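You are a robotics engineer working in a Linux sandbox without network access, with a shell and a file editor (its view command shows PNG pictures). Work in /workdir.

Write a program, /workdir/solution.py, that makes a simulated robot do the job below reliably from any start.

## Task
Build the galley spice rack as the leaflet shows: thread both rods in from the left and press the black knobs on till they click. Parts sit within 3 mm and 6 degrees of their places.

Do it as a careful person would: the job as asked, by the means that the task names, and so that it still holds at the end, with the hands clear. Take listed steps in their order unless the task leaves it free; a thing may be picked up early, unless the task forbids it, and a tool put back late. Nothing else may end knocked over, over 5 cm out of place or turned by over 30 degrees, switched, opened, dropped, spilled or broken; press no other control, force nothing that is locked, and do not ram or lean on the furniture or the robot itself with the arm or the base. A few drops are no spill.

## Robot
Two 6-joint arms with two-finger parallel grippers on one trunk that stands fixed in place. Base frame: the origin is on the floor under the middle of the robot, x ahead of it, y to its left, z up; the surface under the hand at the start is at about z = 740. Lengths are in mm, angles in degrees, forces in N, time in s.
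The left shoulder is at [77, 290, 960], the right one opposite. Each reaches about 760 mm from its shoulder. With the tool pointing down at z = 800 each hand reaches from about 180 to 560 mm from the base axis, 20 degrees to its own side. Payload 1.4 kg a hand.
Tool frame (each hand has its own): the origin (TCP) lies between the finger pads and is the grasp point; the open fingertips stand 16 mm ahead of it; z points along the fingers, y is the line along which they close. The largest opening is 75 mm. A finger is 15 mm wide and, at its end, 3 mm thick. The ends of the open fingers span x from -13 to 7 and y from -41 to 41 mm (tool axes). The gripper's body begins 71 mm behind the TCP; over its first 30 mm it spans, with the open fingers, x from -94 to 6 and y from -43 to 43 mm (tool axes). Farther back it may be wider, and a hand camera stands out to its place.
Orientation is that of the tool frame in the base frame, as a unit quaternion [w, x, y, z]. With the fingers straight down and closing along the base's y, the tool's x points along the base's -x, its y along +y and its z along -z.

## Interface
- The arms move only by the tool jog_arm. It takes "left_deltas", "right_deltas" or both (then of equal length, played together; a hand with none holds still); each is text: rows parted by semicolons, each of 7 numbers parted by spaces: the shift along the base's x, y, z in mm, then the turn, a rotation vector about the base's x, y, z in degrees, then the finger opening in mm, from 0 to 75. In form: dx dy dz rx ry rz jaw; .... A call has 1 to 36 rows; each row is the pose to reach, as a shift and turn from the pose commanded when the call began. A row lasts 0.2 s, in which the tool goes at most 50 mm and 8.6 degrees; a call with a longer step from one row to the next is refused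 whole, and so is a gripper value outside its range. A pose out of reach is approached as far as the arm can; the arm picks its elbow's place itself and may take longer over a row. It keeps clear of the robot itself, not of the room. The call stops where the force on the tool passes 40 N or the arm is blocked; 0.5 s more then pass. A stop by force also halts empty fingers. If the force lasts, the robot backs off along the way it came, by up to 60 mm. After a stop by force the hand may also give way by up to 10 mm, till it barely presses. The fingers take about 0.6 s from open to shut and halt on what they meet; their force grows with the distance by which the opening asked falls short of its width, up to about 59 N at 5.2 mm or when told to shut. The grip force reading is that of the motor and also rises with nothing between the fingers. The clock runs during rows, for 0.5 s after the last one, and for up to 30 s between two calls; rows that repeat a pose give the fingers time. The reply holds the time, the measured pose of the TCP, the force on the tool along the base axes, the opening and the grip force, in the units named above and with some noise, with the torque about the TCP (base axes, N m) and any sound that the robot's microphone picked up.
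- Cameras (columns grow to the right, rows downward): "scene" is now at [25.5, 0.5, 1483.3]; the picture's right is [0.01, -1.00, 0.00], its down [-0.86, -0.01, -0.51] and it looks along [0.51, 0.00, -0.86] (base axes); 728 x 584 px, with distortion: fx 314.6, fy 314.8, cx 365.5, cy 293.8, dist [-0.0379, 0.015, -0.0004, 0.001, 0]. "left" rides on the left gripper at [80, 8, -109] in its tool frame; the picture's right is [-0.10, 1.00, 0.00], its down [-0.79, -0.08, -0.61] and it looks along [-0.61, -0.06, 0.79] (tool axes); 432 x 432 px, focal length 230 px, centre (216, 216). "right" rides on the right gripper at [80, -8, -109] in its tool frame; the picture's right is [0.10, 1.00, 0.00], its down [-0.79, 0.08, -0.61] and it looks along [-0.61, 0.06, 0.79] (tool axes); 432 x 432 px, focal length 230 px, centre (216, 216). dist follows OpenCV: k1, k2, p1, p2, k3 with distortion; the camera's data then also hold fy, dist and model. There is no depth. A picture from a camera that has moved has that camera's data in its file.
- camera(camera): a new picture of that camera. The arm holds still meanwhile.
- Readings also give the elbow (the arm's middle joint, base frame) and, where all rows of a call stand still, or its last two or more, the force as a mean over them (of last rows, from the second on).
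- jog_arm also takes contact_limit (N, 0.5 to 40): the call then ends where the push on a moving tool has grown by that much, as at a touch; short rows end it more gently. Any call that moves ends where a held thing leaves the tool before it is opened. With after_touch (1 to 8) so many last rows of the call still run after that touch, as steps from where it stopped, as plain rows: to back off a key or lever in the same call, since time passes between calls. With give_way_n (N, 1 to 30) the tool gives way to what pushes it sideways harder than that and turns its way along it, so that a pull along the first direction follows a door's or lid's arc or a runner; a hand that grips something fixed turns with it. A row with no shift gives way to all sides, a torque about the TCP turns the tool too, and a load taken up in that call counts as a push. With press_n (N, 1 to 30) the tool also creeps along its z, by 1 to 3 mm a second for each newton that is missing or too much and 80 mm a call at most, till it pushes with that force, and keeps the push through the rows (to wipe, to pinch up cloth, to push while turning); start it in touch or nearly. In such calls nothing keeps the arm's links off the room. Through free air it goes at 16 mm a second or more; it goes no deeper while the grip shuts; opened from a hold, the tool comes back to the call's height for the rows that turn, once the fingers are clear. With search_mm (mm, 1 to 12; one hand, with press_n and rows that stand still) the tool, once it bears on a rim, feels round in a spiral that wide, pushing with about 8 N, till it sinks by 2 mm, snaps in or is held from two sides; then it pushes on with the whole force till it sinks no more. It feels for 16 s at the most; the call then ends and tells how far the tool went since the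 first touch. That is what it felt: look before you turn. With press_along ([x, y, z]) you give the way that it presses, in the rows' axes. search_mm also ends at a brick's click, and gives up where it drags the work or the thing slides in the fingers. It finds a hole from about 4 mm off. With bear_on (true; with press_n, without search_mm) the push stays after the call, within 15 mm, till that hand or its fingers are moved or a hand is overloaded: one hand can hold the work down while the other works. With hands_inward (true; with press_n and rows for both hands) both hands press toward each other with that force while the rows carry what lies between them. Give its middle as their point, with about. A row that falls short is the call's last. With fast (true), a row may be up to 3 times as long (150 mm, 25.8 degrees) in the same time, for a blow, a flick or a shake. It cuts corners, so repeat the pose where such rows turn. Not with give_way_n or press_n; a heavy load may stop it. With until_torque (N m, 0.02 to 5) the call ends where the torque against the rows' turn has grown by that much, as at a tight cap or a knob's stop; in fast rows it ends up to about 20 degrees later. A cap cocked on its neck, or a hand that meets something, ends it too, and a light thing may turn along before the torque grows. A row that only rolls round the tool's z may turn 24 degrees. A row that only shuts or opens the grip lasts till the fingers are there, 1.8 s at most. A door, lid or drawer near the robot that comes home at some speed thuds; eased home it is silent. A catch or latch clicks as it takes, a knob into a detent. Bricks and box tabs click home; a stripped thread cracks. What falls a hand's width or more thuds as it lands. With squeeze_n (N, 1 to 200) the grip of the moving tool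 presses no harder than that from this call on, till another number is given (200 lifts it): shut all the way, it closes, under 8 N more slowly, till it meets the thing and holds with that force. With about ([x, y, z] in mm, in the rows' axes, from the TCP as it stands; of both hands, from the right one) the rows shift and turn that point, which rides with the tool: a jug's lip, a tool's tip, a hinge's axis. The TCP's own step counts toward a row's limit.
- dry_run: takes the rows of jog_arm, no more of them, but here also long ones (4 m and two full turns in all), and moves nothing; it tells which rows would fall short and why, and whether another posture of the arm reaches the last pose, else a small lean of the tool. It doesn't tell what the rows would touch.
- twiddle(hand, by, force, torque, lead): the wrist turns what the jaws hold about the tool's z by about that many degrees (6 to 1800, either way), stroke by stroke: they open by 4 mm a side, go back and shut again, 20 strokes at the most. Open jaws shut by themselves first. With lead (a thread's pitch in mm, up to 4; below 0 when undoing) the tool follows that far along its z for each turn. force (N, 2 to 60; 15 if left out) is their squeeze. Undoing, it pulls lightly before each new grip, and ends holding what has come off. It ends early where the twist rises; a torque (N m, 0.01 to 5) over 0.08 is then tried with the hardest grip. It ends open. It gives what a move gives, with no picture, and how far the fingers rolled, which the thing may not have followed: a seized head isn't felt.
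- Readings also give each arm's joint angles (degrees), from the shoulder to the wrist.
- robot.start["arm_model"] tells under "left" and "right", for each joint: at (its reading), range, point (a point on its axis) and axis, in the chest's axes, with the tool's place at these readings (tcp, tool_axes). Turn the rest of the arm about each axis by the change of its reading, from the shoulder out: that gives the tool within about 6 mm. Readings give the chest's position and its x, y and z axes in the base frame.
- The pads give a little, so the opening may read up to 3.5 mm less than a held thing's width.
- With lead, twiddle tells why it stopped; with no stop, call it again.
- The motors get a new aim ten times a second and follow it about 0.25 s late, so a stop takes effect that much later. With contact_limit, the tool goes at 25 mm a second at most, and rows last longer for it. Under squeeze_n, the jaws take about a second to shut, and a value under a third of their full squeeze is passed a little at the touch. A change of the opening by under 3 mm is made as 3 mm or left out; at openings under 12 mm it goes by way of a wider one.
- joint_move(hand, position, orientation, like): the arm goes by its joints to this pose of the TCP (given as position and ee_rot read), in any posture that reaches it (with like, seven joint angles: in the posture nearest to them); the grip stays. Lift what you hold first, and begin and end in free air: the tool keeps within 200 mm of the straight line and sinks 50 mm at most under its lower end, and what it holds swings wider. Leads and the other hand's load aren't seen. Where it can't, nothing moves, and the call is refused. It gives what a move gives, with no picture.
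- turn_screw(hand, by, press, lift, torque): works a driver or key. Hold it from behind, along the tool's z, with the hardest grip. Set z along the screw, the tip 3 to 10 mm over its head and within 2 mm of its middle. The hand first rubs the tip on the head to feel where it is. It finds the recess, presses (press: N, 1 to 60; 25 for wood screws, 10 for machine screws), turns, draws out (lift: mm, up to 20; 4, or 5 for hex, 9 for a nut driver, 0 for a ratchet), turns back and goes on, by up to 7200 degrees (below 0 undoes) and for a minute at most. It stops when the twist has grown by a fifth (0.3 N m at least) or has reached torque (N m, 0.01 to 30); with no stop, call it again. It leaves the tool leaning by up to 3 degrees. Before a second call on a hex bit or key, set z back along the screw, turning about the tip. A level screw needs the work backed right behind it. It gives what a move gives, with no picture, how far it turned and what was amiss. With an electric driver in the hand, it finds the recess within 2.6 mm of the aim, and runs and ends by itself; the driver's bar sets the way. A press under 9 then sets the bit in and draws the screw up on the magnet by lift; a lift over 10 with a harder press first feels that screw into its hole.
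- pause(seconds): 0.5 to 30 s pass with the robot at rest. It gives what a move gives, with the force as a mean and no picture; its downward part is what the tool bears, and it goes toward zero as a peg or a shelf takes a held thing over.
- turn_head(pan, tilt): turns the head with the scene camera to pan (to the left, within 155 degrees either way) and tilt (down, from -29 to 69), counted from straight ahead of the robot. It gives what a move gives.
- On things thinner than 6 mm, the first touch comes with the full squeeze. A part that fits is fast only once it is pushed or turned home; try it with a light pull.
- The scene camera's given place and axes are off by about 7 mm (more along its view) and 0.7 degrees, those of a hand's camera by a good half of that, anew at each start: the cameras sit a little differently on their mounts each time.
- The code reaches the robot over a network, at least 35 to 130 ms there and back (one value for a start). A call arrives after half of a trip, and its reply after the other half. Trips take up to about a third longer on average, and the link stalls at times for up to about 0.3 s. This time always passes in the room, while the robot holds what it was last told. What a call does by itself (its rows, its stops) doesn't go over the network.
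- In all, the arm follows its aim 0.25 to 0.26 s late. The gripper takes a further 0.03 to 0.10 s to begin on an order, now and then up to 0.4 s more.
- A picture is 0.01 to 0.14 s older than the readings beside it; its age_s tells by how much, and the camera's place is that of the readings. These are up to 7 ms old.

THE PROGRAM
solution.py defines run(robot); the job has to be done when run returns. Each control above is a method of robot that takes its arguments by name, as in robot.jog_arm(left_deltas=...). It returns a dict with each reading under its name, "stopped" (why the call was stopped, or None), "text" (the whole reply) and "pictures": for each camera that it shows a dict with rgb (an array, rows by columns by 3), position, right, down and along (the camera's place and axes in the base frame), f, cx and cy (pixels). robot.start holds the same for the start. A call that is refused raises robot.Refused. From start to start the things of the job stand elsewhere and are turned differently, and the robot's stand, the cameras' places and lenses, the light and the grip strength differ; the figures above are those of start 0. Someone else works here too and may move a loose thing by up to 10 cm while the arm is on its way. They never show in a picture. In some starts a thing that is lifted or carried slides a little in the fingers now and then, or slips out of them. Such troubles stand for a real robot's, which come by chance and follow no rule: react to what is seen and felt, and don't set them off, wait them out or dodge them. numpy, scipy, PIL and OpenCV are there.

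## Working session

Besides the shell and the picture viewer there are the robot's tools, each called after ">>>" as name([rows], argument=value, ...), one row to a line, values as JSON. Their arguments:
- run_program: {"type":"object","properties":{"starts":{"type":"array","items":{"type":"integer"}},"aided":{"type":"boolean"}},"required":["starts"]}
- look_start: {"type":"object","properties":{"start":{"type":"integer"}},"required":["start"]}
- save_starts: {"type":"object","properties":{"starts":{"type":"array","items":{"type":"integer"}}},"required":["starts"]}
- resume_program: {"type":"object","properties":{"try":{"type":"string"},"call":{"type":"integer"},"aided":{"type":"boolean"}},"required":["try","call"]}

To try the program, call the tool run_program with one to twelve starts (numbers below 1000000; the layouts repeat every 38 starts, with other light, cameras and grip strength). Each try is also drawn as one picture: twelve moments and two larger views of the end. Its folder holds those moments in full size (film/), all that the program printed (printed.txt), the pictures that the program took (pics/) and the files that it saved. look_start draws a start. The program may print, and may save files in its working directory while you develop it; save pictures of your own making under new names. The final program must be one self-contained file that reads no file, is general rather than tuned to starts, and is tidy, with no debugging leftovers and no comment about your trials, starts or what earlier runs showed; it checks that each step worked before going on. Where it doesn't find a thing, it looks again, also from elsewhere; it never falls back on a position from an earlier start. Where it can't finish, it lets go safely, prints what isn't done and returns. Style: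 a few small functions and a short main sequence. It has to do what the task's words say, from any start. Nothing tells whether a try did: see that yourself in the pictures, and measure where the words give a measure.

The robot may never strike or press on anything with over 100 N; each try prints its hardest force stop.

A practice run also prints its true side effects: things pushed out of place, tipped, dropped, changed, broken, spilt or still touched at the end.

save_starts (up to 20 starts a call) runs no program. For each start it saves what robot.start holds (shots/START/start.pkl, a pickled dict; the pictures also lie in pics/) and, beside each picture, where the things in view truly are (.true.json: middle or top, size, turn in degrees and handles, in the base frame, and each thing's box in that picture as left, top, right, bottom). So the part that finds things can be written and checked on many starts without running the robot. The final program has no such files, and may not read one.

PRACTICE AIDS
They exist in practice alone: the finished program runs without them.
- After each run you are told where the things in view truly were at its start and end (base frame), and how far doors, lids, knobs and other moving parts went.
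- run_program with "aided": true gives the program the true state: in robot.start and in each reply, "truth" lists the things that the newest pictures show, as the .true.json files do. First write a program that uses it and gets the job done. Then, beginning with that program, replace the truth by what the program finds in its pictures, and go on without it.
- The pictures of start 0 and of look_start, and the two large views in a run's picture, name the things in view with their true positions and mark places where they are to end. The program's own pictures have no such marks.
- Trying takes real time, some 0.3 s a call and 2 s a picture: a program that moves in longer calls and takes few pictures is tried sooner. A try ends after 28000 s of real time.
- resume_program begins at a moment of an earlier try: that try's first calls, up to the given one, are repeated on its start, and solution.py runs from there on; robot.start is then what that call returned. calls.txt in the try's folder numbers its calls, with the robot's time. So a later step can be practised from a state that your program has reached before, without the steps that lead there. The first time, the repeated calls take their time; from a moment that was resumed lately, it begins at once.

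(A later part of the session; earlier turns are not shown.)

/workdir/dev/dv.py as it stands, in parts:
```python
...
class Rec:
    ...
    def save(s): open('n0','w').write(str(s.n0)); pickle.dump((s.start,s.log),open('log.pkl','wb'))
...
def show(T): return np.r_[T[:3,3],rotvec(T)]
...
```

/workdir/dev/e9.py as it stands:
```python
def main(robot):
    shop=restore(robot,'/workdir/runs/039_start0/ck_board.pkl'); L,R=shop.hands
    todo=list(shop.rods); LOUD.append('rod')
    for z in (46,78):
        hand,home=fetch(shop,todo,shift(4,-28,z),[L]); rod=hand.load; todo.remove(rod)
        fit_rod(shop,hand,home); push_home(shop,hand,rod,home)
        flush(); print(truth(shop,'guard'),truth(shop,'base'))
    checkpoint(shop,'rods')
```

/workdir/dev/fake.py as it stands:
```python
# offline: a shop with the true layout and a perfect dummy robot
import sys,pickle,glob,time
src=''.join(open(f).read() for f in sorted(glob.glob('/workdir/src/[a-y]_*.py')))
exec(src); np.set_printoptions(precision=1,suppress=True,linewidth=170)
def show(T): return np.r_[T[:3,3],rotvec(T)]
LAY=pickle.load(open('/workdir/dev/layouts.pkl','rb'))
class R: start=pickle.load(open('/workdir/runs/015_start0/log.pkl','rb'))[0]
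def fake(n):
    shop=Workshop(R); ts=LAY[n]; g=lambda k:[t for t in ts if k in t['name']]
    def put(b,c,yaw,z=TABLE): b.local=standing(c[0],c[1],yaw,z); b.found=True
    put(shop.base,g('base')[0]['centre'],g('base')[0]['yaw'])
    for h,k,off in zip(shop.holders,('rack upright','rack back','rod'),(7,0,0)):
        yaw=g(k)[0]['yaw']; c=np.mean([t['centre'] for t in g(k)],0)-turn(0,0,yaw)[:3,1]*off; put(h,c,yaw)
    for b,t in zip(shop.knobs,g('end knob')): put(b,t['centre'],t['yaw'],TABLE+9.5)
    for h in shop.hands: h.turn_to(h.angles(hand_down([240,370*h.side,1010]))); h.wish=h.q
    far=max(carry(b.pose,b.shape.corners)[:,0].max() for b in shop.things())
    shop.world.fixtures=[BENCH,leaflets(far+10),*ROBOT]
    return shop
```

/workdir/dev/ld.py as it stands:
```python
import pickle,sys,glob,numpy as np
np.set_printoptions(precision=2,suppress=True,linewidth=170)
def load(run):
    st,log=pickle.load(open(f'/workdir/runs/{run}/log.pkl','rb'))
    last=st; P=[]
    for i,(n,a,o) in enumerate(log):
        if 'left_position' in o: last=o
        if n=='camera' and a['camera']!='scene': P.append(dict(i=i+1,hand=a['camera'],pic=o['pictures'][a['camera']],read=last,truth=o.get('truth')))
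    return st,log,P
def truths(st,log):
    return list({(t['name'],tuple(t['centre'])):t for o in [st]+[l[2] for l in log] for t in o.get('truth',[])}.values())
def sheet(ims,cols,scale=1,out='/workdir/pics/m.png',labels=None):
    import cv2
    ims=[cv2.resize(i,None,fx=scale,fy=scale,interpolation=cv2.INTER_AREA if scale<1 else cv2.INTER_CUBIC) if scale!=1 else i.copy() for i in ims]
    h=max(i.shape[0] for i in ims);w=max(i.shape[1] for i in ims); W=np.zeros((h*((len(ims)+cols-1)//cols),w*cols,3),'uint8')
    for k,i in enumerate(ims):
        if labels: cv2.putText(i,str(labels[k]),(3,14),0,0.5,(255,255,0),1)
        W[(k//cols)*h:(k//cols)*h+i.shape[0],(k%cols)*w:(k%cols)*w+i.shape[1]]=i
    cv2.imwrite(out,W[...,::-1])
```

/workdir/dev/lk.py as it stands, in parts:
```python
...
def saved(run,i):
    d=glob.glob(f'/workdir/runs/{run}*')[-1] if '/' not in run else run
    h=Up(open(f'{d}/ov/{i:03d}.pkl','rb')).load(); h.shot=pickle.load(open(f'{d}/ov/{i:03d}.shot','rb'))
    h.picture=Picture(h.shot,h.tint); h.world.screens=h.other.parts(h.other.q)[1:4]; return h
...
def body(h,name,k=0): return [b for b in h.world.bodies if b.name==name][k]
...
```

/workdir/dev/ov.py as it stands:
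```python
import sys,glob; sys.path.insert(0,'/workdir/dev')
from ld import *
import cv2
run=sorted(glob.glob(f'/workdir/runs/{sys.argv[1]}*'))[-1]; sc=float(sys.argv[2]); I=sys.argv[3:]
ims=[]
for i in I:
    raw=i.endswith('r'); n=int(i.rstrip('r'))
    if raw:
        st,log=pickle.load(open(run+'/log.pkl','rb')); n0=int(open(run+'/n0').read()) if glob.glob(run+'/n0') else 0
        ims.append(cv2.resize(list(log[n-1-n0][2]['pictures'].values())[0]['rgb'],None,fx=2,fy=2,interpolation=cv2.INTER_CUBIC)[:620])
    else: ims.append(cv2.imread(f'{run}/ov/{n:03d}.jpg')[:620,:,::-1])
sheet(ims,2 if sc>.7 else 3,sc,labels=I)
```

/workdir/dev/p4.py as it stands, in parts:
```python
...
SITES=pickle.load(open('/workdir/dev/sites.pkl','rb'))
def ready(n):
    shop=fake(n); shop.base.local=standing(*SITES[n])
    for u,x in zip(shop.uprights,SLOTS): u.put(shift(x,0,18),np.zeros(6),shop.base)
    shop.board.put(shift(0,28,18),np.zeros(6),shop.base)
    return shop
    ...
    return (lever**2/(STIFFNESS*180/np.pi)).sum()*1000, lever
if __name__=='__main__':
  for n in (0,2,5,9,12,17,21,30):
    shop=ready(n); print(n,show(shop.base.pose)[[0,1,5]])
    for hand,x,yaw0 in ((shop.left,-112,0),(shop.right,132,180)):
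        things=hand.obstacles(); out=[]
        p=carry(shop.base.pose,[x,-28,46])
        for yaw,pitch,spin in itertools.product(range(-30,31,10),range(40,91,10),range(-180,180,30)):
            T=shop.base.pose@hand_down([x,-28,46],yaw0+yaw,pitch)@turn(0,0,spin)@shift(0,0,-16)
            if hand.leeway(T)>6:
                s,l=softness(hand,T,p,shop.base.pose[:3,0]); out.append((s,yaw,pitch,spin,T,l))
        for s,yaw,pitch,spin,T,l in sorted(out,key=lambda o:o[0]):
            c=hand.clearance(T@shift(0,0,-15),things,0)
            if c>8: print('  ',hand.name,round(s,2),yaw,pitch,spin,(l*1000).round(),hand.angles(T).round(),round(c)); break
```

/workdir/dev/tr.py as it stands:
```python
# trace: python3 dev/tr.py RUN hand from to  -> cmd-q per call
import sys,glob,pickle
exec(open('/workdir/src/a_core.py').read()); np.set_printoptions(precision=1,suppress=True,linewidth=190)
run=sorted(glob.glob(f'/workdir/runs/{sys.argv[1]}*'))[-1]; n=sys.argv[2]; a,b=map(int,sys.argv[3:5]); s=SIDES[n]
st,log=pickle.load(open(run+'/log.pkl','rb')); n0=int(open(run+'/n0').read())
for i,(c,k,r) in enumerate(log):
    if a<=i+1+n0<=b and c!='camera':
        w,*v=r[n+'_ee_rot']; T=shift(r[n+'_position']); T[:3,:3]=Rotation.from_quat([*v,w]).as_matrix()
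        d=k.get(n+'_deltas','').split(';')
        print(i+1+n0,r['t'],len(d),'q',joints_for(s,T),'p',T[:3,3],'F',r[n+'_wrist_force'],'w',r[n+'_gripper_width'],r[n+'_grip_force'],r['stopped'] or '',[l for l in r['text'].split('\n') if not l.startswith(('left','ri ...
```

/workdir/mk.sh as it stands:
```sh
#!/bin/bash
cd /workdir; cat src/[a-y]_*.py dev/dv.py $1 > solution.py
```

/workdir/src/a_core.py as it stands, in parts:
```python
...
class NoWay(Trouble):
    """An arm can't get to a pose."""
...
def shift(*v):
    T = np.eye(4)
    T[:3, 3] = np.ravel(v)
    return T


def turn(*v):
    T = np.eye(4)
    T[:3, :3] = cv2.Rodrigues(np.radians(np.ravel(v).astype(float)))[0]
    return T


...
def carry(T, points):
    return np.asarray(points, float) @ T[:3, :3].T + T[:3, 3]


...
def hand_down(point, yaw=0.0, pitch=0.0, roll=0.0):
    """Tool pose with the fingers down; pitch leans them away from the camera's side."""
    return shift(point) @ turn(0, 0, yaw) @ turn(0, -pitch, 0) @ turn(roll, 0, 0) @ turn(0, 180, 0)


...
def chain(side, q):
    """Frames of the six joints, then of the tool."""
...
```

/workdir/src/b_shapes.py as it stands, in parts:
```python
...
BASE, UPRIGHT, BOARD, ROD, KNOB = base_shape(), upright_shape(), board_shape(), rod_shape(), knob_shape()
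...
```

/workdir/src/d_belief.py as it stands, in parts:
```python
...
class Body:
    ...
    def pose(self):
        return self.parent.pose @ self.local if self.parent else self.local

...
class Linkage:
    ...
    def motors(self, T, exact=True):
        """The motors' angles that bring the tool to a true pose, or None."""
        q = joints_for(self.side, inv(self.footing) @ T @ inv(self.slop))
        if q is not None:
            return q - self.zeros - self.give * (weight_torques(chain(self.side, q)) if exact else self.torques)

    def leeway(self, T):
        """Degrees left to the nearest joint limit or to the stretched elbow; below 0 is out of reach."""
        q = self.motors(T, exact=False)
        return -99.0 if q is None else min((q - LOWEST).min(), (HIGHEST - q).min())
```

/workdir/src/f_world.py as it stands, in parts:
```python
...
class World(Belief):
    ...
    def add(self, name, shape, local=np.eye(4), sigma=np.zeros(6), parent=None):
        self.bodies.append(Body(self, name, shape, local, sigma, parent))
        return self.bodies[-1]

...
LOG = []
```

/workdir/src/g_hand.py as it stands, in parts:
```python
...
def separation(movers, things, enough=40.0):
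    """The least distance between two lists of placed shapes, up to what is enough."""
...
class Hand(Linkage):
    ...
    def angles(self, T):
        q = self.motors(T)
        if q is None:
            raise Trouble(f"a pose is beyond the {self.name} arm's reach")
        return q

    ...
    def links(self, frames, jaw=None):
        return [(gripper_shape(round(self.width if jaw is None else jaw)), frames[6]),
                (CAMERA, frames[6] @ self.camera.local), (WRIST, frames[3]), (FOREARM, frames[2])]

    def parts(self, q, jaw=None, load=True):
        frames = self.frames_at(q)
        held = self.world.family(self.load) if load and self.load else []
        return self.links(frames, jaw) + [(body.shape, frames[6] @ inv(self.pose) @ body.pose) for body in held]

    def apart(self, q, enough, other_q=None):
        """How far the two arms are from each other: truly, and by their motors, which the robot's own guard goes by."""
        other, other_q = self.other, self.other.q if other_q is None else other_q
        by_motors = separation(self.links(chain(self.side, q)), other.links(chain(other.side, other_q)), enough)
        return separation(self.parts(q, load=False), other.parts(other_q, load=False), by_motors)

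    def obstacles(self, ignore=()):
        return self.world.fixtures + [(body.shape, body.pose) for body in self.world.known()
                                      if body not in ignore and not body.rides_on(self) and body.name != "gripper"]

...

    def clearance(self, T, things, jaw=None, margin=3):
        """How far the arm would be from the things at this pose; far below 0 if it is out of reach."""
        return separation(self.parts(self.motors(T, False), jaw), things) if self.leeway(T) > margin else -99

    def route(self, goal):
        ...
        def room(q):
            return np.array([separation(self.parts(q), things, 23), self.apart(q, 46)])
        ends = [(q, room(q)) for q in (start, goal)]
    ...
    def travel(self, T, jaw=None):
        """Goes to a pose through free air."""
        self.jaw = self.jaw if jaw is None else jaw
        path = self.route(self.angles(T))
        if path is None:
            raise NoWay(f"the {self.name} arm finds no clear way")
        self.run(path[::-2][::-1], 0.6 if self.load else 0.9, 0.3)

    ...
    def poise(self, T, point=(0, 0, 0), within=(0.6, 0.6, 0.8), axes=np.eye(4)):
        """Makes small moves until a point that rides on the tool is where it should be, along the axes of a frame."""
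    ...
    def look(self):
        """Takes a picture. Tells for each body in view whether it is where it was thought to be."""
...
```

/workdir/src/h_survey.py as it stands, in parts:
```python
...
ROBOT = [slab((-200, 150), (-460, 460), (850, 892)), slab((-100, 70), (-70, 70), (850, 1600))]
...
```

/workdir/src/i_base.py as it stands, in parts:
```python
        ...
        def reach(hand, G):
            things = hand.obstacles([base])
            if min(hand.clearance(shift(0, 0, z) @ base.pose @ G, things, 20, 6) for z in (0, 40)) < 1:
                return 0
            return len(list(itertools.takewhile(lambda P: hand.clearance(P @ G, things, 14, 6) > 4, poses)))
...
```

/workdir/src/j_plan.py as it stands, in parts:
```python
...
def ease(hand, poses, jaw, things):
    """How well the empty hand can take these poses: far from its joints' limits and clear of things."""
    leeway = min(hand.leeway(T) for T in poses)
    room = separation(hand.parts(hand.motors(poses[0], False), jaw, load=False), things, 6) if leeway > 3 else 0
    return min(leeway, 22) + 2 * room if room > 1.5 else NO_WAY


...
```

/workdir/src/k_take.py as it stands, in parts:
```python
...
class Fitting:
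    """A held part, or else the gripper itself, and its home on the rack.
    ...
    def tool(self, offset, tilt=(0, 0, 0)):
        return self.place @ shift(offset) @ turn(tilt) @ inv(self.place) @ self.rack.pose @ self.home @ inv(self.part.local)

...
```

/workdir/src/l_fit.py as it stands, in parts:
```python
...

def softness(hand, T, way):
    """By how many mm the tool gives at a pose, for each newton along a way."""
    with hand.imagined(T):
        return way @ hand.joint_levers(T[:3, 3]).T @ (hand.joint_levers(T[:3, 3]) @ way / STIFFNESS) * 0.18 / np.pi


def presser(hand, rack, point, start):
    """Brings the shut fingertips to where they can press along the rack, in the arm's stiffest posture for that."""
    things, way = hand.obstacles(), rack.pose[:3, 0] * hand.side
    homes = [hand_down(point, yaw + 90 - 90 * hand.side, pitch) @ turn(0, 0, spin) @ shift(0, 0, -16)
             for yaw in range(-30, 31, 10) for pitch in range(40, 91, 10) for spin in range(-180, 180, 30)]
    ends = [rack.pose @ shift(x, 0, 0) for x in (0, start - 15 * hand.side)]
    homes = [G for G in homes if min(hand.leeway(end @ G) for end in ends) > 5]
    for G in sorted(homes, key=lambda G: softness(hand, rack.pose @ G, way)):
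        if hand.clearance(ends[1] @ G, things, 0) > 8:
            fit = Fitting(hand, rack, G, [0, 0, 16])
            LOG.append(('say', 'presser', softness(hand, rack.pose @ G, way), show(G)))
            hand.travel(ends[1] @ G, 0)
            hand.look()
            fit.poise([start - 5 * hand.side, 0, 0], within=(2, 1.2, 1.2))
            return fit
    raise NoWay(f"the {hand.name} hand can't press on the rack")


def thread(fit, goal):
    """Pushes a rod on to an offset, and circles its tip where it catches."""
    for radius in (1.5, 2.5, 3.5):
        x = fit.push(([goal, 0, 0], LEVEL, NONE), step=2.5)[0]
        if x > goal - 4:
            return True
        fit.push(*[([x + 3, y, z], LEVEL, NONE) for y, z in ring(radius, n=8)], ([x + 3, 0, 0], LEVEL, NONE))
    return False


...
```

```bash
cd /workdir; python3 - <<'E'
s=open('src/g_hand.py').read()
s=s.replace('''    def clearance(self, T, things, jaw=None, margin=3):
        """How far the arm would be from the things at this pose; far below 0 if it is out of reach."""
        return separation(self.parts(self.motors(T, False), jaw), things) if self.leeway(T) > margin else -99
''','''    def room(self, q, things, enough, jaw=None, load=True):
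        """How far the arm is from things, and by its motors from the robot's body."""
        by_motors = separation(self.links(chain(self.side, q), jaw), ROBOT, enough)
        return separation(self.parts(q, jaw, load), things, by_motors)

    def clearance(self, T, things, jaw=None, margin=3):
        """How far the arm would be from the things at this pose; far below 0 if it is out of reach."""
        return self.room(self.motors(T, False), things, 40, jaw) if self.leeway(T) > margin else -99
''')
s=s.replace("np.array([separation(self.parts(q), things, 23), self.apart(q, 46)])","np.array([self.room(q, things, 23), self.apart(q, 46)])")
open('src/g_hand.py','w').write(s)
s=open('src/j_plan.py').read()
s=s.replace("separation(hand.parts(hand.motors(poses[0], False), jaw, load=False), things, 6)","hand.room(hand.motors(poses[0], False), things, 6, jaw, load=False)")
open('src/j_plan.py','w').write(s)
s=open('src/l_fit.py').read()
a=s.index('def presser'); b=s.index('def thread')
s=s[:a]+'''def pressing_pose(hand, rack, point, start):
    """The stiffest clear pose, in the rack's frame, for pressing along it on a point with the shut fingertips."""
    things, way = hand.obstacles(), rack.pose[:3, 0]
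    poses = [hand_down(point, yaw + 90 - 90 * hand.side, pitch) @ turn(0, 0, spin) @ shift(0, 0, -16)
             for yaw in range(-30, 31, 10) for pitch in range(40, 91, 10) for spin in range(-180, 180, 15)]
    near, far = (rack.pose @ shift(x, 0, 0) for x in (0, start - 20 * hand.side))
    poses = [G for G in poses if min(hand.leeway(near @ G), hand.leeway(far @ G)) > 5]
    walls = [thing for thing in things if thing[0] not in (ROD, KNOB)]
    for G in sorted(poses, key=lambda G: softness(hand, near @ G, way)):
        if hand.clearance(far @ G, things, 0) > 10 and hand.clearance(near @ G @ shift(0, 0, -12), walls, 0) > 8:
            return G
    raise NoWay(f"the {hand.name} hand can't press on the rack")


def presser(hand, rack, point, start):
    """Brings the shut fingertips to just before a thing that is to be pressed from an offset to a point."""
    fit = Fitting(hand, rack, pressing_pose(hand, rack, point, start), [0, 0, 16])
    LOG.append(('say', 'presser', softness(hand, rack.pose @ fit.home, rack.pose[:3, 0]), show(fit.home)))
    hand.travel(fit.tool([start - 20 * hand.side, 0, 0]), 0)
    hand.look()
    fit.poise([start - 6 * hand.side, 0, 0], within=(2, 1.2, 1.2))
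    return fit


'''+s[b:]
open('src/l_fit.py','w').write(s)
s=open('dev/p4.py').read()
s=s[:s.index('def softness')]+'''
if __name__=='__main__':
  done=set()
  for n in SITES:
    if tuple(SITES[n]) in done: continue
    done.add(tuple(SITES[n])); shop=ready(n); print(n,SITES[n])
    for hand,x,start in ((shop.left,-109.5,-62),(shop.left,-109.5,0),(shop.right,126,8)):
      for z in (46,78):
        t=time.time()
        try:
            G=pressing_pose(hand,shop.base,[x,-28,z],start); T=shop.base.pose@G
            print('  ',hand.name,start,z,round(softness(hand,T,shop.base.pose[:3,0]),2),hand.angles(T).round(),round(time.time()-t,1))
        except NoWay: print('  ',hand.name,start,z,'NONE')
'''
open('dev/p4.py','w').write(s)
E
python3 dev/p4.py
```

```text
0 [280.   0. -90.]
   left -62 46 0.5 [ -3.  47.  56. -27. -80. -15.] 0.6
   left -62 78 0.49 [ -1.  39.  64. -17. -70. -94.] 0.5
   left 0 46 0.5 [ -3.  47.  56. -27. -80. -15.] 0.6
   left 0 78 0.49 [ -1.  39.  64. -17. -70. -94.] 0.6
   right 8 46 0.48 [ -3.  52.  67. -64.  78.  36.] 0.6
   right 8 78 0.49 [ -4.  49.  50.  45.  73. 110.] 0.6
2 [280.   0. 270.]
   left -62 46 0.5 [ -3.  47.  56. -27. -80. -15.] 0.5
   left -62 78 0.49 [ -1.  39.  64. -17. -70. -94.] 0.6
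   left 0 46 0.5 [ -3.  47.  56. -27. -80. -15.] 0.6
   left 0 78 0.49 [ -1.  39.  64. -17. -70. -94.] 0.6
   right 8 46 0.48 [ -3.  52.  67. -64.  78.  36.] 0.6
   right 8 78 0.49 [ -4.  49.  50.  45.  73. 110.] 0.6
4 [290. -60. 270.]
   left -62 46 0.94 [-19.  39.  60. -50. -63. -30.] 0.6
   left -62 78 0.71 [-16.  40.  62. -50. -64. -86.] 0.5
   left 0 46 0.94 [-19.  39.  60. -50. -63. -30.] 0.6
   left 0 78 0.71 [-16.  40.  62. -50. -64. -86.] 0.6
   right 8 46 0.74 [-17.  62.  30.  72.  51. 103.] 0.7
   right 8 78 0.68 [-21.  65.  34.  80.  59.  90.] 0.7
6 [ 280. -100.  -90.]
   left -62 46 1.2 [-28.  42.  60. -63. -56. -42.] 0.6
   left -62 78 0.91 [ -24.   43.   46.  -10.  -70. -102.] 0.5
   left 0 46 1.2 [-28.  42.  60. -63. -56. -42.] 0.6
   left 0 78 0.91 [ -24.   43.   46.  -10.  -70. -102.] 0.6
   right 8 46 0.88 [-27.  63.  28.  76.  42.  99.] 0.7
   right 8 78 0.81 [-27.  58.  30.  79.  42.  84.] 0.7
7 [290. -20. 270.]
   left -62 46 0.56 [ -7.  50.  58. -53. -78. -36.] 0.5
   left -62 78 0.57 [  -7.   40.   66.  -34.  -69. -109.] 0.5
   left 0 46 0.56 [ -7.  50.  58. -53. -78. -36.] 0.6
   left 0 78 0.57 [  -7.   40.   66.  -34.  -69. -109.] 0.6
   right 8 46 0.62 [ -8.  46.  59. -26.  80.  11.] 0.7
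   right 8 78 0.57 [-10.  52.  45.  56.  68. 101.] 0.7
9 [280. -20. -90.]
   left -62 46 0.51 [ -7.  51.  60. -57. -78. -37.] 0.5
   left -62 78 0.52 [  -7.   41.   68.  -38.  -69. -110.] 0.5
   left 0 46 0.51 [ -7.  51.  60. -57. -78. -37.] 0.6
   left 0 78 0.52 [  -7.   41.   68.  -38.  -69. -110.] 0.6
   right 8 46 0.58 [ -8.  60.  36.  64.  60. 108.] 0.7
   right 8 78 0.53 [-10.  63.  40.  77.  70. 105.] 0.6
15 [ 260.  -100.   -82.5]
   left -62 46 1.63 [-31.  39.  56. -46. -63. -29.] 0.4
   left -62 78 1.31 [-29.  39.  47. -29. -78. -18.] 0.4
   left 0 46 1.63 [-31.  39.  56. -46. -63. -29.] 0.6
   left 0 78 1.31 [-29.  39.  47. -29. -78. -18.] 0.5
   right 8 46 1.09 [-26.  60.  28.  68.  65. -68.] 0.7
   right 8 78 0.99 [-29.  58.  32.  77.  42.  84.] 0.7
19 [270.   0. -90.]
   left -62 46 0.76 [ -6.  34.  61. -21. -69.  -2.] 0.6
   left -62 78 0.44 [  -1.   63.   43.   74.  -81. -105.] 0.6
   left 0 46 0.76 [ -6.  34.  61. -21. -69.  -2.] 0.7
   left 0 78 0.44 [  -1.   63.   43.   74.  -81. -105.] 0.6
   right 8 46 0.44 [ -3.  53.  69. -66.  78.  35.] 0.6
   right 8 78 0.45 [-4. 39. 62. -1. 70. 79.] 0.6
26 [290. -60. -90.]
   left -62 46 1.42 [-21.  34.  46.  -8. -58. -21.] 0.7
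   left -62 78 0.72 [-17.  43.  62. -74. -71. -45.] 0.5
   left 0 46 0.94 [-19.  39.  60. -50. -63. -30.] 0.6
   left 0 78 0.72 [-17.  43.  62. -74. -71. -45.] 0.6
   right 8 46 0.74 [-17.  62.  30.  72.  51. 103.] 0.7
   right 8 78 0.68 [-21.  65.  34.  80.  59.  90.] 0.7
35 [ 280. -100.  270.]
   left -62 46 1.2 [-28.  42.  60. -63. -56. -42.] 0.6
   left -62 78 0.94 [-25.  41.  53. -38. -65. -82.] 0.5
   left 0 46 1.2 [-28.  42.  60. -63. -56. -42.] 0.7
   left 0 78 0.94 [-25.  41.  53. -38. -65. -82.] 0.6
   right 8 46 0.88 [-27.  63.  28.  76.  42.  99.] 0.8
   right 8 78 0.81 [-27.  58.  30.  79.  42.  84.] 0.7
```

```bash
cd /workdir; ./mk.sh dev/e9.py
```

```text
(no output)
```

>>> resume_program(try="039_start0", call=224, aided=true)

```text
start 0: the program ran to its end; ended at 712 s after 38 calls; force stops 0; side effects: none; picture: runs/044_start0/film.png
truly, at the start (base frame, mm): spice rack base middle [385.0, 5.0, 749.0], turned 62.0 degrees; rack upright middle [469.0, 289.0, 797.0], turned -104.0 degrees; rack upright middle [457.0, 239.0, 797.0], turned -104.0 degrees; rack upright middle [444.0, 188.0, 797.0], turned -104.0 degrees; rack back board middle [598.0, 96.0, 788.0], turned -89.0 degrees; guard rail rod middle [559.0, -191.0, 761.0], turned -72.0 degrees; guard rail rod middle [605.0, -177.0, 761.0], turned -72.0 degrees; rail end knob middle [353.0, -186.0, 750.0], turned 58.0 degrees; rail end knob middle [393.0, -256.0, 750.0], turned 80.0 degrees; upright holder middle [450.0, 241.0, 751.0], turned -104.0 degrees; rail rest middle [581.0, -182.0, 751.0], turned -72.0 degrees; back board holder middle [598.0, 96.0, 752.0], turned -89.0 degrees; power outlet middle [515.0, 380.0, 760.0], turned -90.0 degrees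; battery gauge middle [430.0, 440.0, 759.0], turned -90.0 degrees; charging outlet middle [515.0, 450.0, 760.0], turned -90.0 degrees; dimmer knob middle [590.0, 380.0, 750.0], turned -90.0 degrees
truly, at the end (base frame, mm): spice rack base middle [276.0, -9.0, 749.0], turned -90.0 degrees; rack upright middle [277.0, 90.0, 792.0], turned -90.0 degrees; rack upright middle [277.0, -10.0, 792.0], turned -90.0 degrees; rack upright middle [277.0, -110.0, 792.0], turned -91.0 degrees; rack back board middle [305.0, -10.0, 801.0], turned -90.0 degrees; guard rail rod middle [249.0, 63.0, 785.0], turned 180.0 degrees; guard rail rod middle [605.0, -177.0, 761.0], turned -43.0 degrees; rail end knob middle [353.0, -186.0, 750.0], turned 58.0 degrees; rail end knob middle [393.0, -256.0, 750.0], turned 80.0 degrees; upright holder middle [449.0, 241.0, 751.0], turned -105.0 degrees; power outlet middle [515.0, 380.0, 760.0], turned -90.0 degrees; charging outlet middle [515.0, 450.0, 760.0], turned -90.0 degrees; back board holder middle [607.0, 98.0, 752.0], turned -82.0 degrees; dimmer knob middle [590.0, 380.0, 750.0], turned -90.0 degrees; dimmer unit middle [590.0, 450.0, 762.0], turned -90.0 degrees
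[take rod left 19.54 [-94.5   -2.17   3.75  10.45 145.55  39.  ]]
  look 227 l rod:0.47/54/0.2 rod:0.52/52/0.6
  look 229 l [nudged 0 999 rod rest 0.46 0.58 [-1.74  2.05 -0.62 -0.03  0.02 -0.18]] rod:0.47/61/1.4 rod:0.62/60/0.7
[doubt 26.93]
  look 237 r base:0.57/135/0.6 back boar:0.82/98/0.4 upright h:0.81/95/0.3 rod:0.46/74/3.0
[doubt 4.38]
  look 239 r upright:0.79/117/1.6 back boar:0.92/91/0.5 rod:0.79/44/1.5
[doubt 1.85]
  look 241 r back boar:0.89/92/1.7 upright:0.80/99/0.8 upright h:0.82/95/1.2 base:0.82/91/0.3 rod:0.84/52/0.4
[doubt 1.66] [at [-218.2   -2.7   -1.8] [ 0.1  0.7 -0. ]] [at [-217.3    1.    -1.2] [0.6 0.3 0.1]] [at [-214.4   -0.3   -0. ] [ 0.1 -0.  -0.1]] [at [-201.7    0.4    0.7] [ 0.4  0.2 -0.3]] [at [-130.7   -1.4   -1.5] [0.  0.5 0.1]] [at [-117.    -1.1   -0.7] [0.2 0.6 0.1]] [at [-103.6   -1.4   -1.8] [-0.2  0.3  0.4]] [at [-63.4  -2.2  -3.2] [-0.3  0.6  0.5]] [presser 0.8 [-123.15  -20.12   48.78   89.72   51.8    43.47]]
  look 261 l [nudged 0 999 base 0.29 0.65 [11.03 -1.18  0.07 -0.5   0.14  0.61]] upright:0.59/128/0.6 base:0.69/95/0.6 rod:0.48/53/6.1
   STOP 262 jog_arm stopped in row 6 (left hand): the arm was blocked; the commanded pose is now the measured one
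Traceback (most recent call last):
  File "solution.py", line 1827, in run
    try: main(robot)
         ~~~~^^^^^^^
  File "solution.py", line 1839, in main
    fit_rod(shop,hand,home); push_home(shop,hand,rod,home)
                             ~~~~~~~~~^^^^^^^^^^^^^^^^^^^^
  File "solution.py", line 1712, in push_home
    fit = presser(hand, shop.base, carry(home, [-113.5, 0, 0]), start)
  File "solution.py", line 1678, in presser
    fit.poise([start - 6 * hand.side, 0, 0], within=(2, 1.2, 1.2))
    ~~~~~~~~~^^^^^^^^^^^^^^^^^^^^^^^^^^^^^^^^^^^^^^^^^^^^^^^^^^^^^
  File "solution.py", line 1540, in poise
    self.hand.poise(self.tool(offset, tilt), self.tip, within, self.place)
    ~~~~~~~~~~~~~~~^^^^^^^^^^^^^^^^^^^^^^^^^^^^^^^^^^^^^^^^^^^^^^^^^^^^^^^
  File "solution.py", line 1079, in poise
    self.glide(T)
    ~~~~~~~~~~^^^
  File "solution.py", line 1071, in glide
    self.run([self.angles(P) for P in line(self.pose, T, step)])
    ~~~~~~~~^^^^^^^^^^^^^^^^^^^^^^^^^^^^^^^^^^^^^^^^^^^^^^^^^^^^
  File "solution.py", line 1058, in run
    raise Trouble(f"the {self.name} arm was stopped on its way")
<run_path>.Trouble: the left arm was stopped on its way
```

```bash
cd /workdir; python3 dev/tr.py 044 left 252 262 | cut -c1-220; python3 dev/ov.py 044 0.8 261r 261
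```

```text
252 678.0 34 q [ -8.6  30.5  31.3  57.2 -28.8  78.9] p [249.8 228.5 793.5] F [4.8, 2.3, -2.4] w 8.8 58.9  []
253 680.7 11 q [-11.3  30.2  31.1  56.1 -29.9  76. ] p [250.7 214.9 794.4] F [1.6, 2.2, -3.0] w 8.8 59.0  []
254 683.5 11 q [-13.9  30.3  31.1  54.6 -31.1  72.8] p [249.1 201.7 793.5] F [-4.1, 2.9, 1.0] w 8.8 58.7  []
255 688.5 22 q [-21.4  30.8  29.4  50.9 -33.8  64.3] p [249.4 161.7 792.2] F [-6.8, 4.3, 0.8] w 8.8 58.4  []
256 689.6 3 q [-21.3  30.8  29.4  51.  -33.7  64.5] p [249.5 162.6 792.4] F [1.2, 0.0, -0.6] w 8.8 59.4  []
257 691.0 3 q [-21.3  30.6  29.6  50.8 -33.7  64.3] p [249.3 162.4 792.5] F [1.7, 0.0, -1.0] w 29.9 0.0  []
258 695.1 18 q [-21.3  22.4  26.3  62.2 -33.7  64.5] p [249.1 163.  847.4] F [-0.6, 0.1, -4.2] w 29.9 0.0  []
259 702.8 32 q [ -3.3  39.4  18.1  79.  -36.4 -20.5] p [250.7 177.8 882.8] F [-5.4, -0.8, 3.2] w 0.0 45.6  []
260 709.8 32 q [  14.1   60.9   20.    83.4  -39.5 -103.2] p [271.2 209.9 798.8] F [8.8, 1.1, 7.8] w 0.0 45.5  ['the left forearm leant on something, up to 17 N']
262 711.8 9 q [  13.5   60.3   20.9   81.7  -41.7 -104.3] p [275.1 205.2 797.5] F [-0.8, -0.8, -0.1] w 0.0 44.9 stopped in row 6 (left hand): the arm was blocked; the commanded pose is now the measured one ['the left for
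```

View /workdir/pics/m.png

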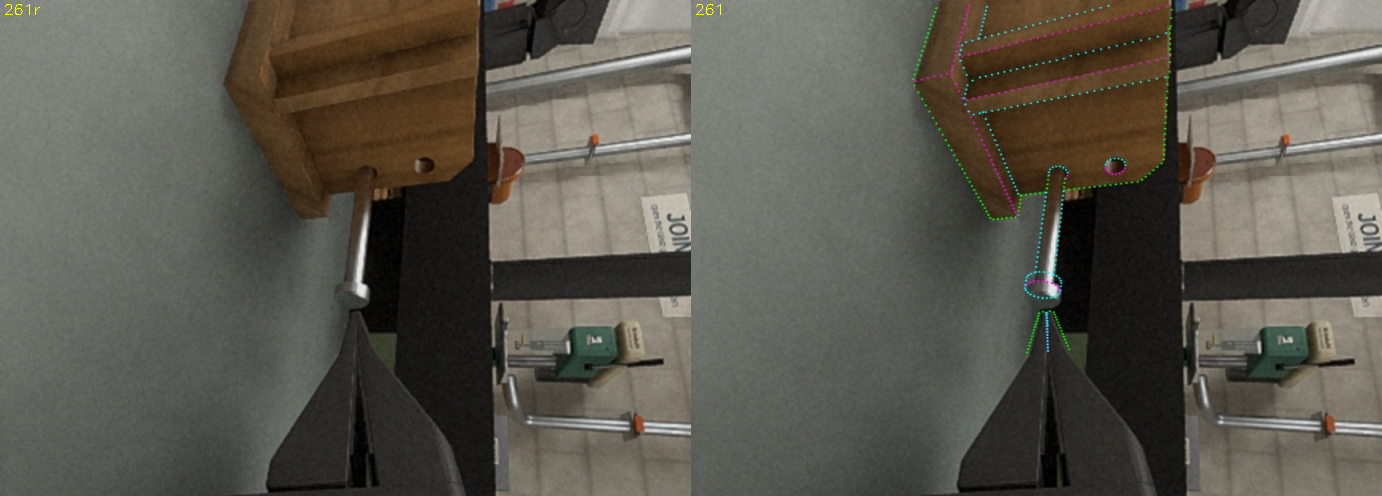

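View /workdir/runs/044_start0/film.png

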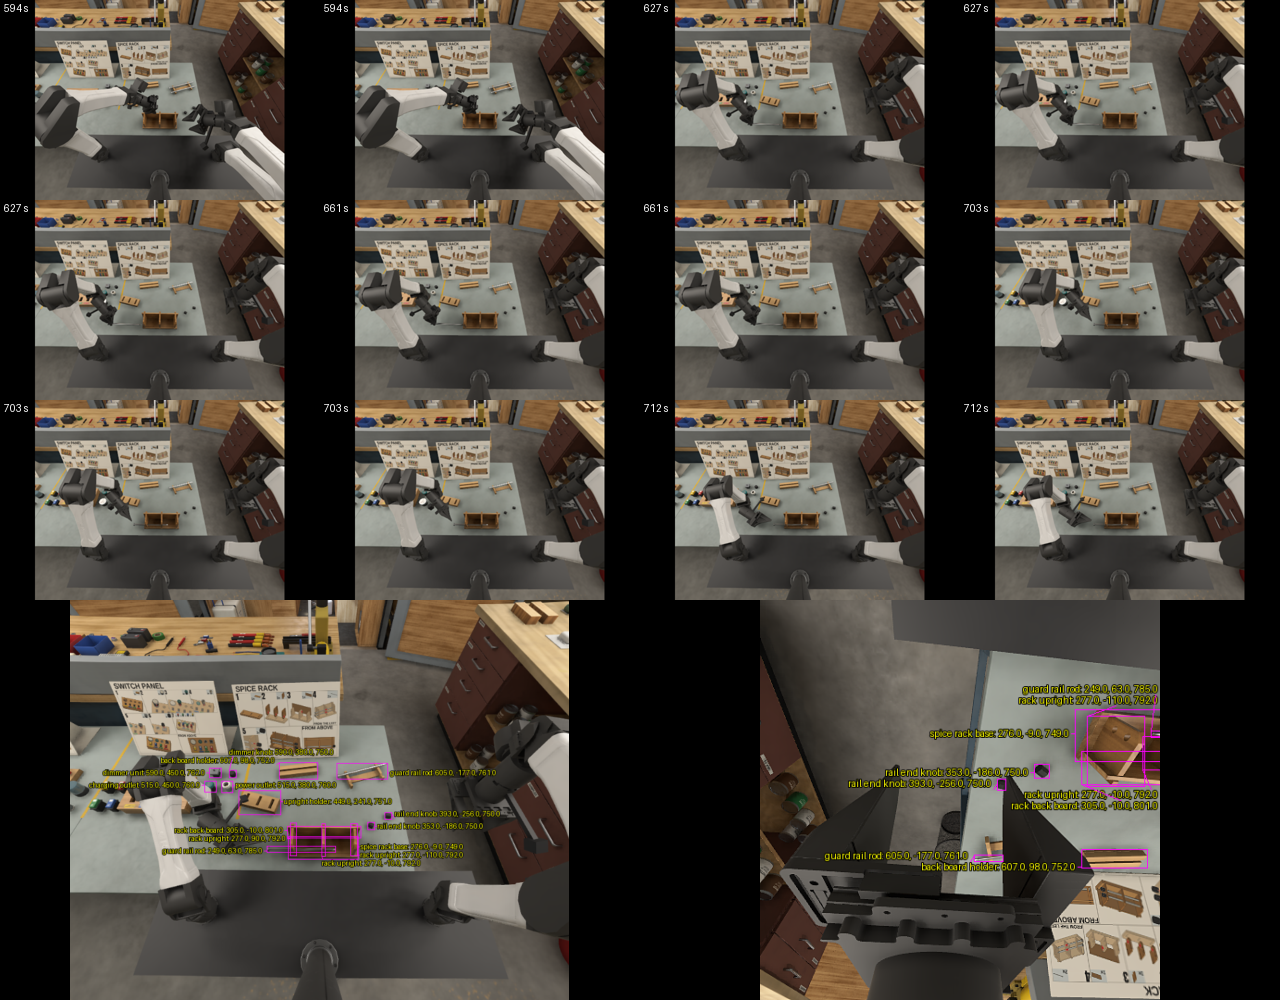

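```bash
cd /workdir; cat > /tmp/z.py <<'E'
exec(open('/workdir/dev/lk.py').read())
h=saved('044',261)
fr=h.frames
for k,F in enumerate(fr): print(k,F[:3,3].round(),F[:3,0].round(2))
for s,T in h.parts(h.q): c=carry(T,s.corners); print(c.min(0).round(),c.max(0).round())
st,log=pickle.load(open('/workdir/runs/044_start0/log.pkl','rb'))
print(log[-1][2]['text'][:300]); print(log[-1][2]['left_elbow'])
E
python3 /tmp/z.py; ls runs/044_start0/film; python3 -c "
from PIL import Image; import glob
f=sorted(glob.glob('runs/044_start0/film/*'))[-1]; im=Image.open(f); print(f,im.size); im.crop((60,180,400,480)).resize((1020,900),Image.LANCZOS).save('pics/m.png')"
```

```text
0 [ 55. 300. 961.] [0.97 0.25 0.02]
1 [ 74. 306. 962.] [ 0.47  0.13 -0.87]
2 [ 296.  364. 1091.] [ 0.16  0.04 -0.99]
3 [393. 390. 860.] [-0.92 -0.24 -0.32]
4 [325. 372. 836.] [-0.5  -0.83 -0.23]
5 [325. 372. 836.] [-0.5  -0.83 -0.23]
6 [279. 210. 800.] [ 0.85 -0.53  0.07]
[222. 193. 762.] [390. 425. 884.]
[377. 229. 810.] [452. 327. 870.]
[275. 324. 783.] [448. 438. 907.]
[296. 329. 846.] [ 437.  435. 1107.]
t: 711.8
left_position: [275.1, 205.2, 797.5]
left_ee_rot: [0.594, 0.753, -0.207, -0.194]
left_wrist_force: [-0.8, -0.8, -0.1]
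left_wrist_torque: [-0.01, -0.06, 0.1]
left_gripper_width: 0.0
left_grip_force: 44.9
left_joint angles: [-13.5, 60.3, 0.0, 110.9, 81.7, 48.3, 104.3]
left_elbow: [301.9, 358.
[301.9, 358.0, 1091.0]
00_594s.png
01_594s.png
02_627s.png
03_627s.png
04_627s.png
05_661s.png
06_661s.png
07_703s.png
08_703s.png
09_703s.png
10_712s.png
11_712s.png
runs/044_start0/film/11_712s.png (640, 400)
```

View /workdir/pics/m.png

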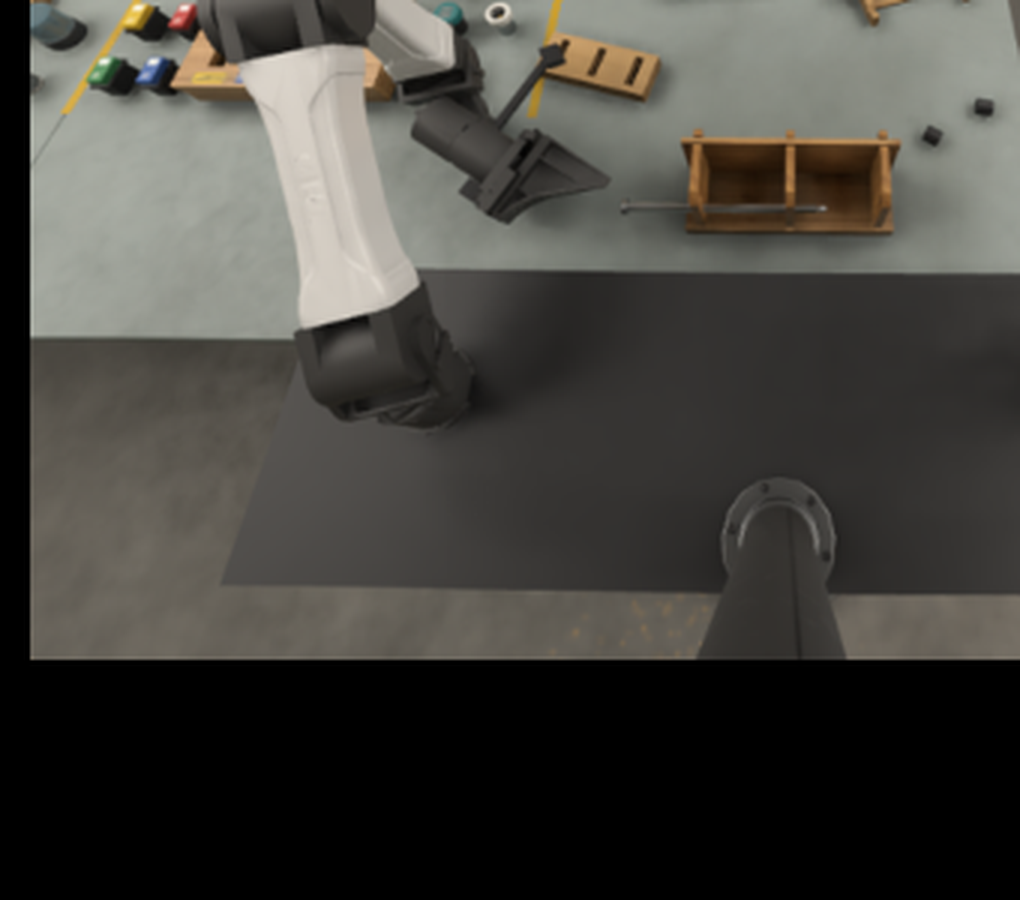

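```bash
cd /workdir; ls shots | tr '\n' ' '; ls shots/0 shots/0/pics; cat > /tmp/z.py <<'E'
import pickle,numpy as np,cv2
LAY=pickle.load(open('/workdir/dev/layouts.pkl','rb'))
for n in sorted(LAY):
    g=lambda k:[t['centre'][:2] for t in LAY[n] if k in t['name']]
    print(n,'outlet',g('power outlet'),'gauge',g('gauge'),'uh',g('upright holder'),'bh',g('board holder'),'rest',g('rail rest'),'base',g('rack base'))
print(set(t['name'] for n in LAY for t in LAY[n]))
E
python3 /tmp/z.py | sed 's/\.0//g; s/\[\[/[/g; s/\]\]/]/g'
```

```text
0 1 10 11 12 13 14 15 16 17 18 19 2 20 21 22 23 24 25 26 27 28 29 3 30 31 32 33 34 35 36 37 4 5 6 7 8 9 shots/0:
pics
start.pkl

shots/0/pics:
000_left.json
000_left.png
000_left.true.json
000_right.json
000_right.png
000_right.true.json
000_scene.json
000_scene.png
000_scene.true.json
0 outlet [515, 380] gauge [430, 440] uh [450, 241] bh [598, 96] rest [581, -182] base [385, 5]
1 outlet [515, 330] gauge [430, 390] uh [407, 210] bh [551, 167] rest [574, -252] base [413, -89]
2 outlet [615, 280] gauge [530, 340] uh [480, 137] bh [] rest [668, -231] base [447, -133]
3 outlet [615, 280] gauge [530, 340] uh [434, 115] bh [] rest [699, -270] base [538, -142]
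4 outlet [515, 330] gauge [430, 390] uh [356, 167] bh [] rest [573, -233] base [395, -49]
5 outlet [515, 280] gauge [430, 340] uh [452, 148] bh [] rest [590, -272] base [356, -98]
6 outlet [515, 280] gauge [430, 340] uh [402, 116] bh [] rest [] base [350, -144]
7 outlet [515, 330] gauge [430, 390] uh [408, 189] bh [] rest [583, -180] base [395, -54]
8 outlet [515, 330] gauge [430, 390] uh [395, 166] bh [] rest [] base [411, -65]
9 outlet [515, 330] gauge [430, 390] uh [396, 103] bh [] rest [568, -166] base [387, -104]
10 outlet [] gauge [] uh [391, 178] bh [579, 129] rest [] base [386, -51]
11 outlet [565, 430] gauge [480, 490] uh [420, 289] bh [601, 279] rest [] base [449, 58]
12 outlet [565, 330] gauge [480, 390] uh [477, 126] bh [] rest [594, -220] base [405, -78]
13 outlet [515, 330] gauge [430, 390] uh [407, 194] bh [] rest [575, -196] base [328, -41]
14 outlet [565, 380] gauge [480, 440] uh [480, 224] bh [] rest [619, -158] base [422, -37]
15 outlet [515, 330] gauge [430, 390] uh [323, 79] bh [548, 152] rest [590, -200] base [413, -84]
16 outlet [515, 380] gauge [430, 440] uh [401, 243] bh [549, 91] rest [568, -169] base [331, -53]
17 outlet [515, 280] gauge [430, 340] uh [472, 24] bh [] rest [] base [330, -90]
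18 outlet [515, 230] gauge [430, 290] uh [438, 98] bh [] rest [584, -292] base [369, -119]
19 outlet [515, 380] gauge [430, 440] uh [354, 184] bh [562, 180] rest [585, -184] base [370, -44]
20 outlet [515, 330] gauge [430, 390] uh [395, 191] bh [] rest [] base [377, -36]
21 outlet [565, 330] gauge [480, 390] uh [512, 182] bh [] rest [657, -160] base [488, -77]
22 outlet [] gauge [530, 490] uh [503, 253] bh [] rest [] base [437, 46]
23 outlet [565, 380] gauge [480, 440] uh [391, 228] bh [556, 221] rest [] base [364, 44]
24 outlet [565, 380] gauge [480, 440] uh [485, 202] bh [] rest [635, -165] base [440, -15]
25 outlet [565, 280] gauge [480, 340] uh [481, 164] bh [631, 12] rest [624, -245] base [443, -88]
26 outlet [515, 330] gauge [430, 390] uh [332, 184] bh [509, 149] rest [585, -160] base [339, -84]
27 outlet [565, 330] gauge [480, 390] uh [485, 214] bh [] rest [] base [405, -65]
28 outlet [565, 280] gauge [480, 340] uh [445, 155] bh [] rest [] base [361, -80]
29 outlet [515, 430] gauge [430, 490] uh [470, 272] bh [] rest [561, -136] base [359, 43]
30 outlet [515, 330] gauge [430, 390] uh [474, 199] bh [] rest [552, -164] base [362, -115]
31 outlet [515, 330] gauge [430, 390] uh [441, 173] bh [] rest [] base [416, -37]
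32 outlet [515, 280] gauge [430, 340] uh [395, 81] bh [] rest [] base [241, -174]
33 outlet [515, 380] gauge [430, 440] uh [445, 181] bh [] rest [567, -217] base [335, -47]
34 outlet [565, 280] gauge [480, 340] uh [491, 154] bh [] rest [594, -284] base [359, -124]
35 outlet [515, 280] gauge [430, 340] uh [375, 133] bh [561, 10] rest [573, -305] base [384, -122]
36 outlet [515, 330] gauge [430, 390] uh [413, 173] bh [] rest [598, -140] base [394, -109]
37 outlet [565, 380] gauge [480, 440] uh [389, 218] bh [535, 53] rest [575, -218] base [349, 67]
{'switch panel', 'guard rail rod', 'rail rest', 'dimmer unit', 'power outlet', 'rack back board', 'spice rack base', 'upright holder', 'dimmer knob', 'rack upright', 'charging outlet', 'back board holder', 'battery gauge', 'rail end knob'}
```

```bash
cd /workdir; cat > /tmp/z.py <<'E'
import pickle,numpy as np,cv2,json
LAY=pickle.load(open('/workdir/dev/layouts.pkl','rb'))
for n in sorted(LAY):
    for t in LAY[n]:
        if t['name']=='switch panel': print(n,t)
ims=[]
for n in (18,5,2,11):
    s=pickle.load(open(f'shots/{n}/start.pkl','rb')); p=s['pictures']['scene']; ims.append(cv2.resize(p['rgb'][150:420,0:400],None,fx=1.7,fy=1.7,interpolation=cv2.INTER_CUBIC))
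cv2.imwrite('pics/m.png',np.vstack([np.hstack(ims[:2]),np.hstack(ims[2:])])[...,::-1])
E
python3 /tmp/z.py | cut -c1-260
```

```text
2 {'name': 'switch panel', 'centre': [570.0, 535.0, 765.0], 'size': [260.0, 150.0, 51.0], 'yaw': -90.0, 'tilt': 0, 'foot_top_z': [740.0, 791.0]}
3 {'name': 'switch panel', 'centre': [570.0, 535.0, 765.0], 'size': [260.0, 150.0, 51.0], 'yaw': -90.0, 'tilt': 0, 'foot_top_z': [740.0, 791.0]}
4 {'name': 'switch panel', 'centre': [470.0, 585.0, 765.0], 'size': [260.0, 150.0, 51.0], 'yaw': -90.0, 'tilt': 0, 'foot_top_z': [740.0, 791.0]}
5 {'name': 'switch panel', 'centre': [470.0, 535.0, 765.0], 'size': [260.0, 150.0, 51.0], 'yaw': -90.0, 'tilt': 0, 'foot_top_z': [740.0, 791.0]}
6 {'name': 'switch panel', 'centre': [470.0, 535.0, 765.0], 'size': [260.0, 150.0, 51.0], 'yaw': -90.0, 'tilt': 0, 'foot_top_z': [740.0, 791.0]}
7 {'name': 'switch panel', 'centre': [470.0, 585.0, 765.0], 'size': [260.0, 150.0, 51.0], 'yaw': -90.0, 'tilt': 0, 'foot_top_z': [740.0, 791.0]}
8 {'name': 'switch panel', 'centre': [470.0, 585.0, 765.0], 'size': [260.0, 150.0, 51.0], 'yaw': -90.0, 'tilt': 0, 'foot_top_z': [740.0, 791.0]}
9 {'name': 'switch panel', 'centre': [470.0, 585.0, 765.0], 'size': [260.0, 150.0, 51.0], 'yaw': -90.0, 'tilt': 0, 'foot_top_z': [740.0, 791.0]}
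12 {'name': 'switch panel', 'centre': [520.0, 585.0, 765.0], 'size': [260.0, 150.0, 51.0], 'yaw': -90.0, 'tilt': 0, 'foot_top_z': [740.0, 791.0]}
13 {'name': 'switch panel', 'centre': [470.0, 585.0, 765.0], 'size': [260.0, 150.0, 51.0], 'yaw': -90.0, 'tilt': 0, 'foot_top_z': [740.0, 791.0]}
14 {'name': 'switch panel', 'centre': [520.0, 635.0, 765.0], 'size': [260.0, 150.0, 51.0], 'yaw': -90.0, 'tilt': 0, 'foot_top_z': [740.0, 791.0]}
17 {'name': 'switch panel', 'centre': [470.0, 535.0, 765.0], 'size': [260.0, 150.0, 51.0], 'yaw': -90.0, 'tilt': 0, 'foot_top_z': [740.0, 791.0]}
18 {'name': 'switch panel', 'centre': [470.0, 485.0, 765.0], 'size': [260.0, 150.0, 51.0], 'yaw': -90.0, 'tilt': 0, 'foot_top_z': [740.0, 791.0]}
20 {'name': 'switch panel', 'centre': [470.0, 585.0, 765.0], 'size': [260.0, 150.0, 51.0], 'yaw': -90.0, 'tilt': 0, 'foot_top_z': [740.0, 791.0]}
21 {'name': 'switch panel', 'centre': [520.0, 585.0, 765.0], 'size': [260.0, 150.0, 51.0], 'yaw': -90.0, 'tilt': 0, 'foot_top_z': [740.0, 791.0]}
24 {'name': 'switch panel', 'centre': [520.0, 635.0, 765.0], 'size': [260.0, 150.0, 51.0], 'yaw': -90.0, 'tilt': 0, 'foot_top_z': [740.0, 791.0]}
27 {'name': 'switch panel', 'centre': [520.0, 585.0, 765.0], 'size': [260.0, 150.0, 51.0], 'yaw': -90.0, 'tilt': 0, 'foot_top_z': [740.0, 791.0]}
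28 {'name': 'switch panel', 'centre': [520.0, 535.0, 765.0], 'size': [260.0, 150.0, 51.0], 'yaw': -90.0, 'tilt': 0, 'foot_top_z': [740.0, 791.0]}
29 {'name': 'switch panel', 'centre': [470.0, 685.0, 765.0], 'size': [260.0, 150.0, 51.0], 'yaw': -90.0, 'tilt': 0, 'foot_top_z': [740.0, 791.0]}
30 {'name': 'switch panel', 'centre': [470.0, 585.0, 765.0], 'size': [260.0, 150.0, 51.0], 'yaw': -90.0, 'tilt': 0, 'foot_top_z': [740.0, 791.0]}
31 {'name': 'switch panel', 'centre': [470.0, 585.0, 765.0], 'size': [260.0, 150.0, 51.0], 'yaw': -90.0, 'tilt': 0, 'foot_top_z': [740.0, 791.0]}
32 {'name': 'switch panel', 'centre': [470.0, 535.0, 765.0], 'size': [260.0, 150.0, 51.0], 'yaw': -90.0, 'tilt': 0, 'foot_top_z': [740.0, 791.0]}
33 {'name': 'switch panel', 'centre': [470.0, 635.0, 765.0], 'size': [260.0, 150.0, 51.0], 'yaw': -90.0, 'tilt': 0, 'foot_top_z': [740.0, 791.0]}
34 {'name': 'switch panel', 'centre': [520.0, 535.0, 765.0], 'size': [260.0, 150.0, 51.0], 'yaw': -90.0, 'tilt': 0, 'foot_top_z': [740.0, 791.0]}
36 {'name': 'switch panel', 'centre': [470.0, 585.0, 765.0], 'size': [260.0, 150.0, 51.0], 'yaw': -90.0, 'tilt': 0, 'foot_top_z': [740.0, 791.0]}
```

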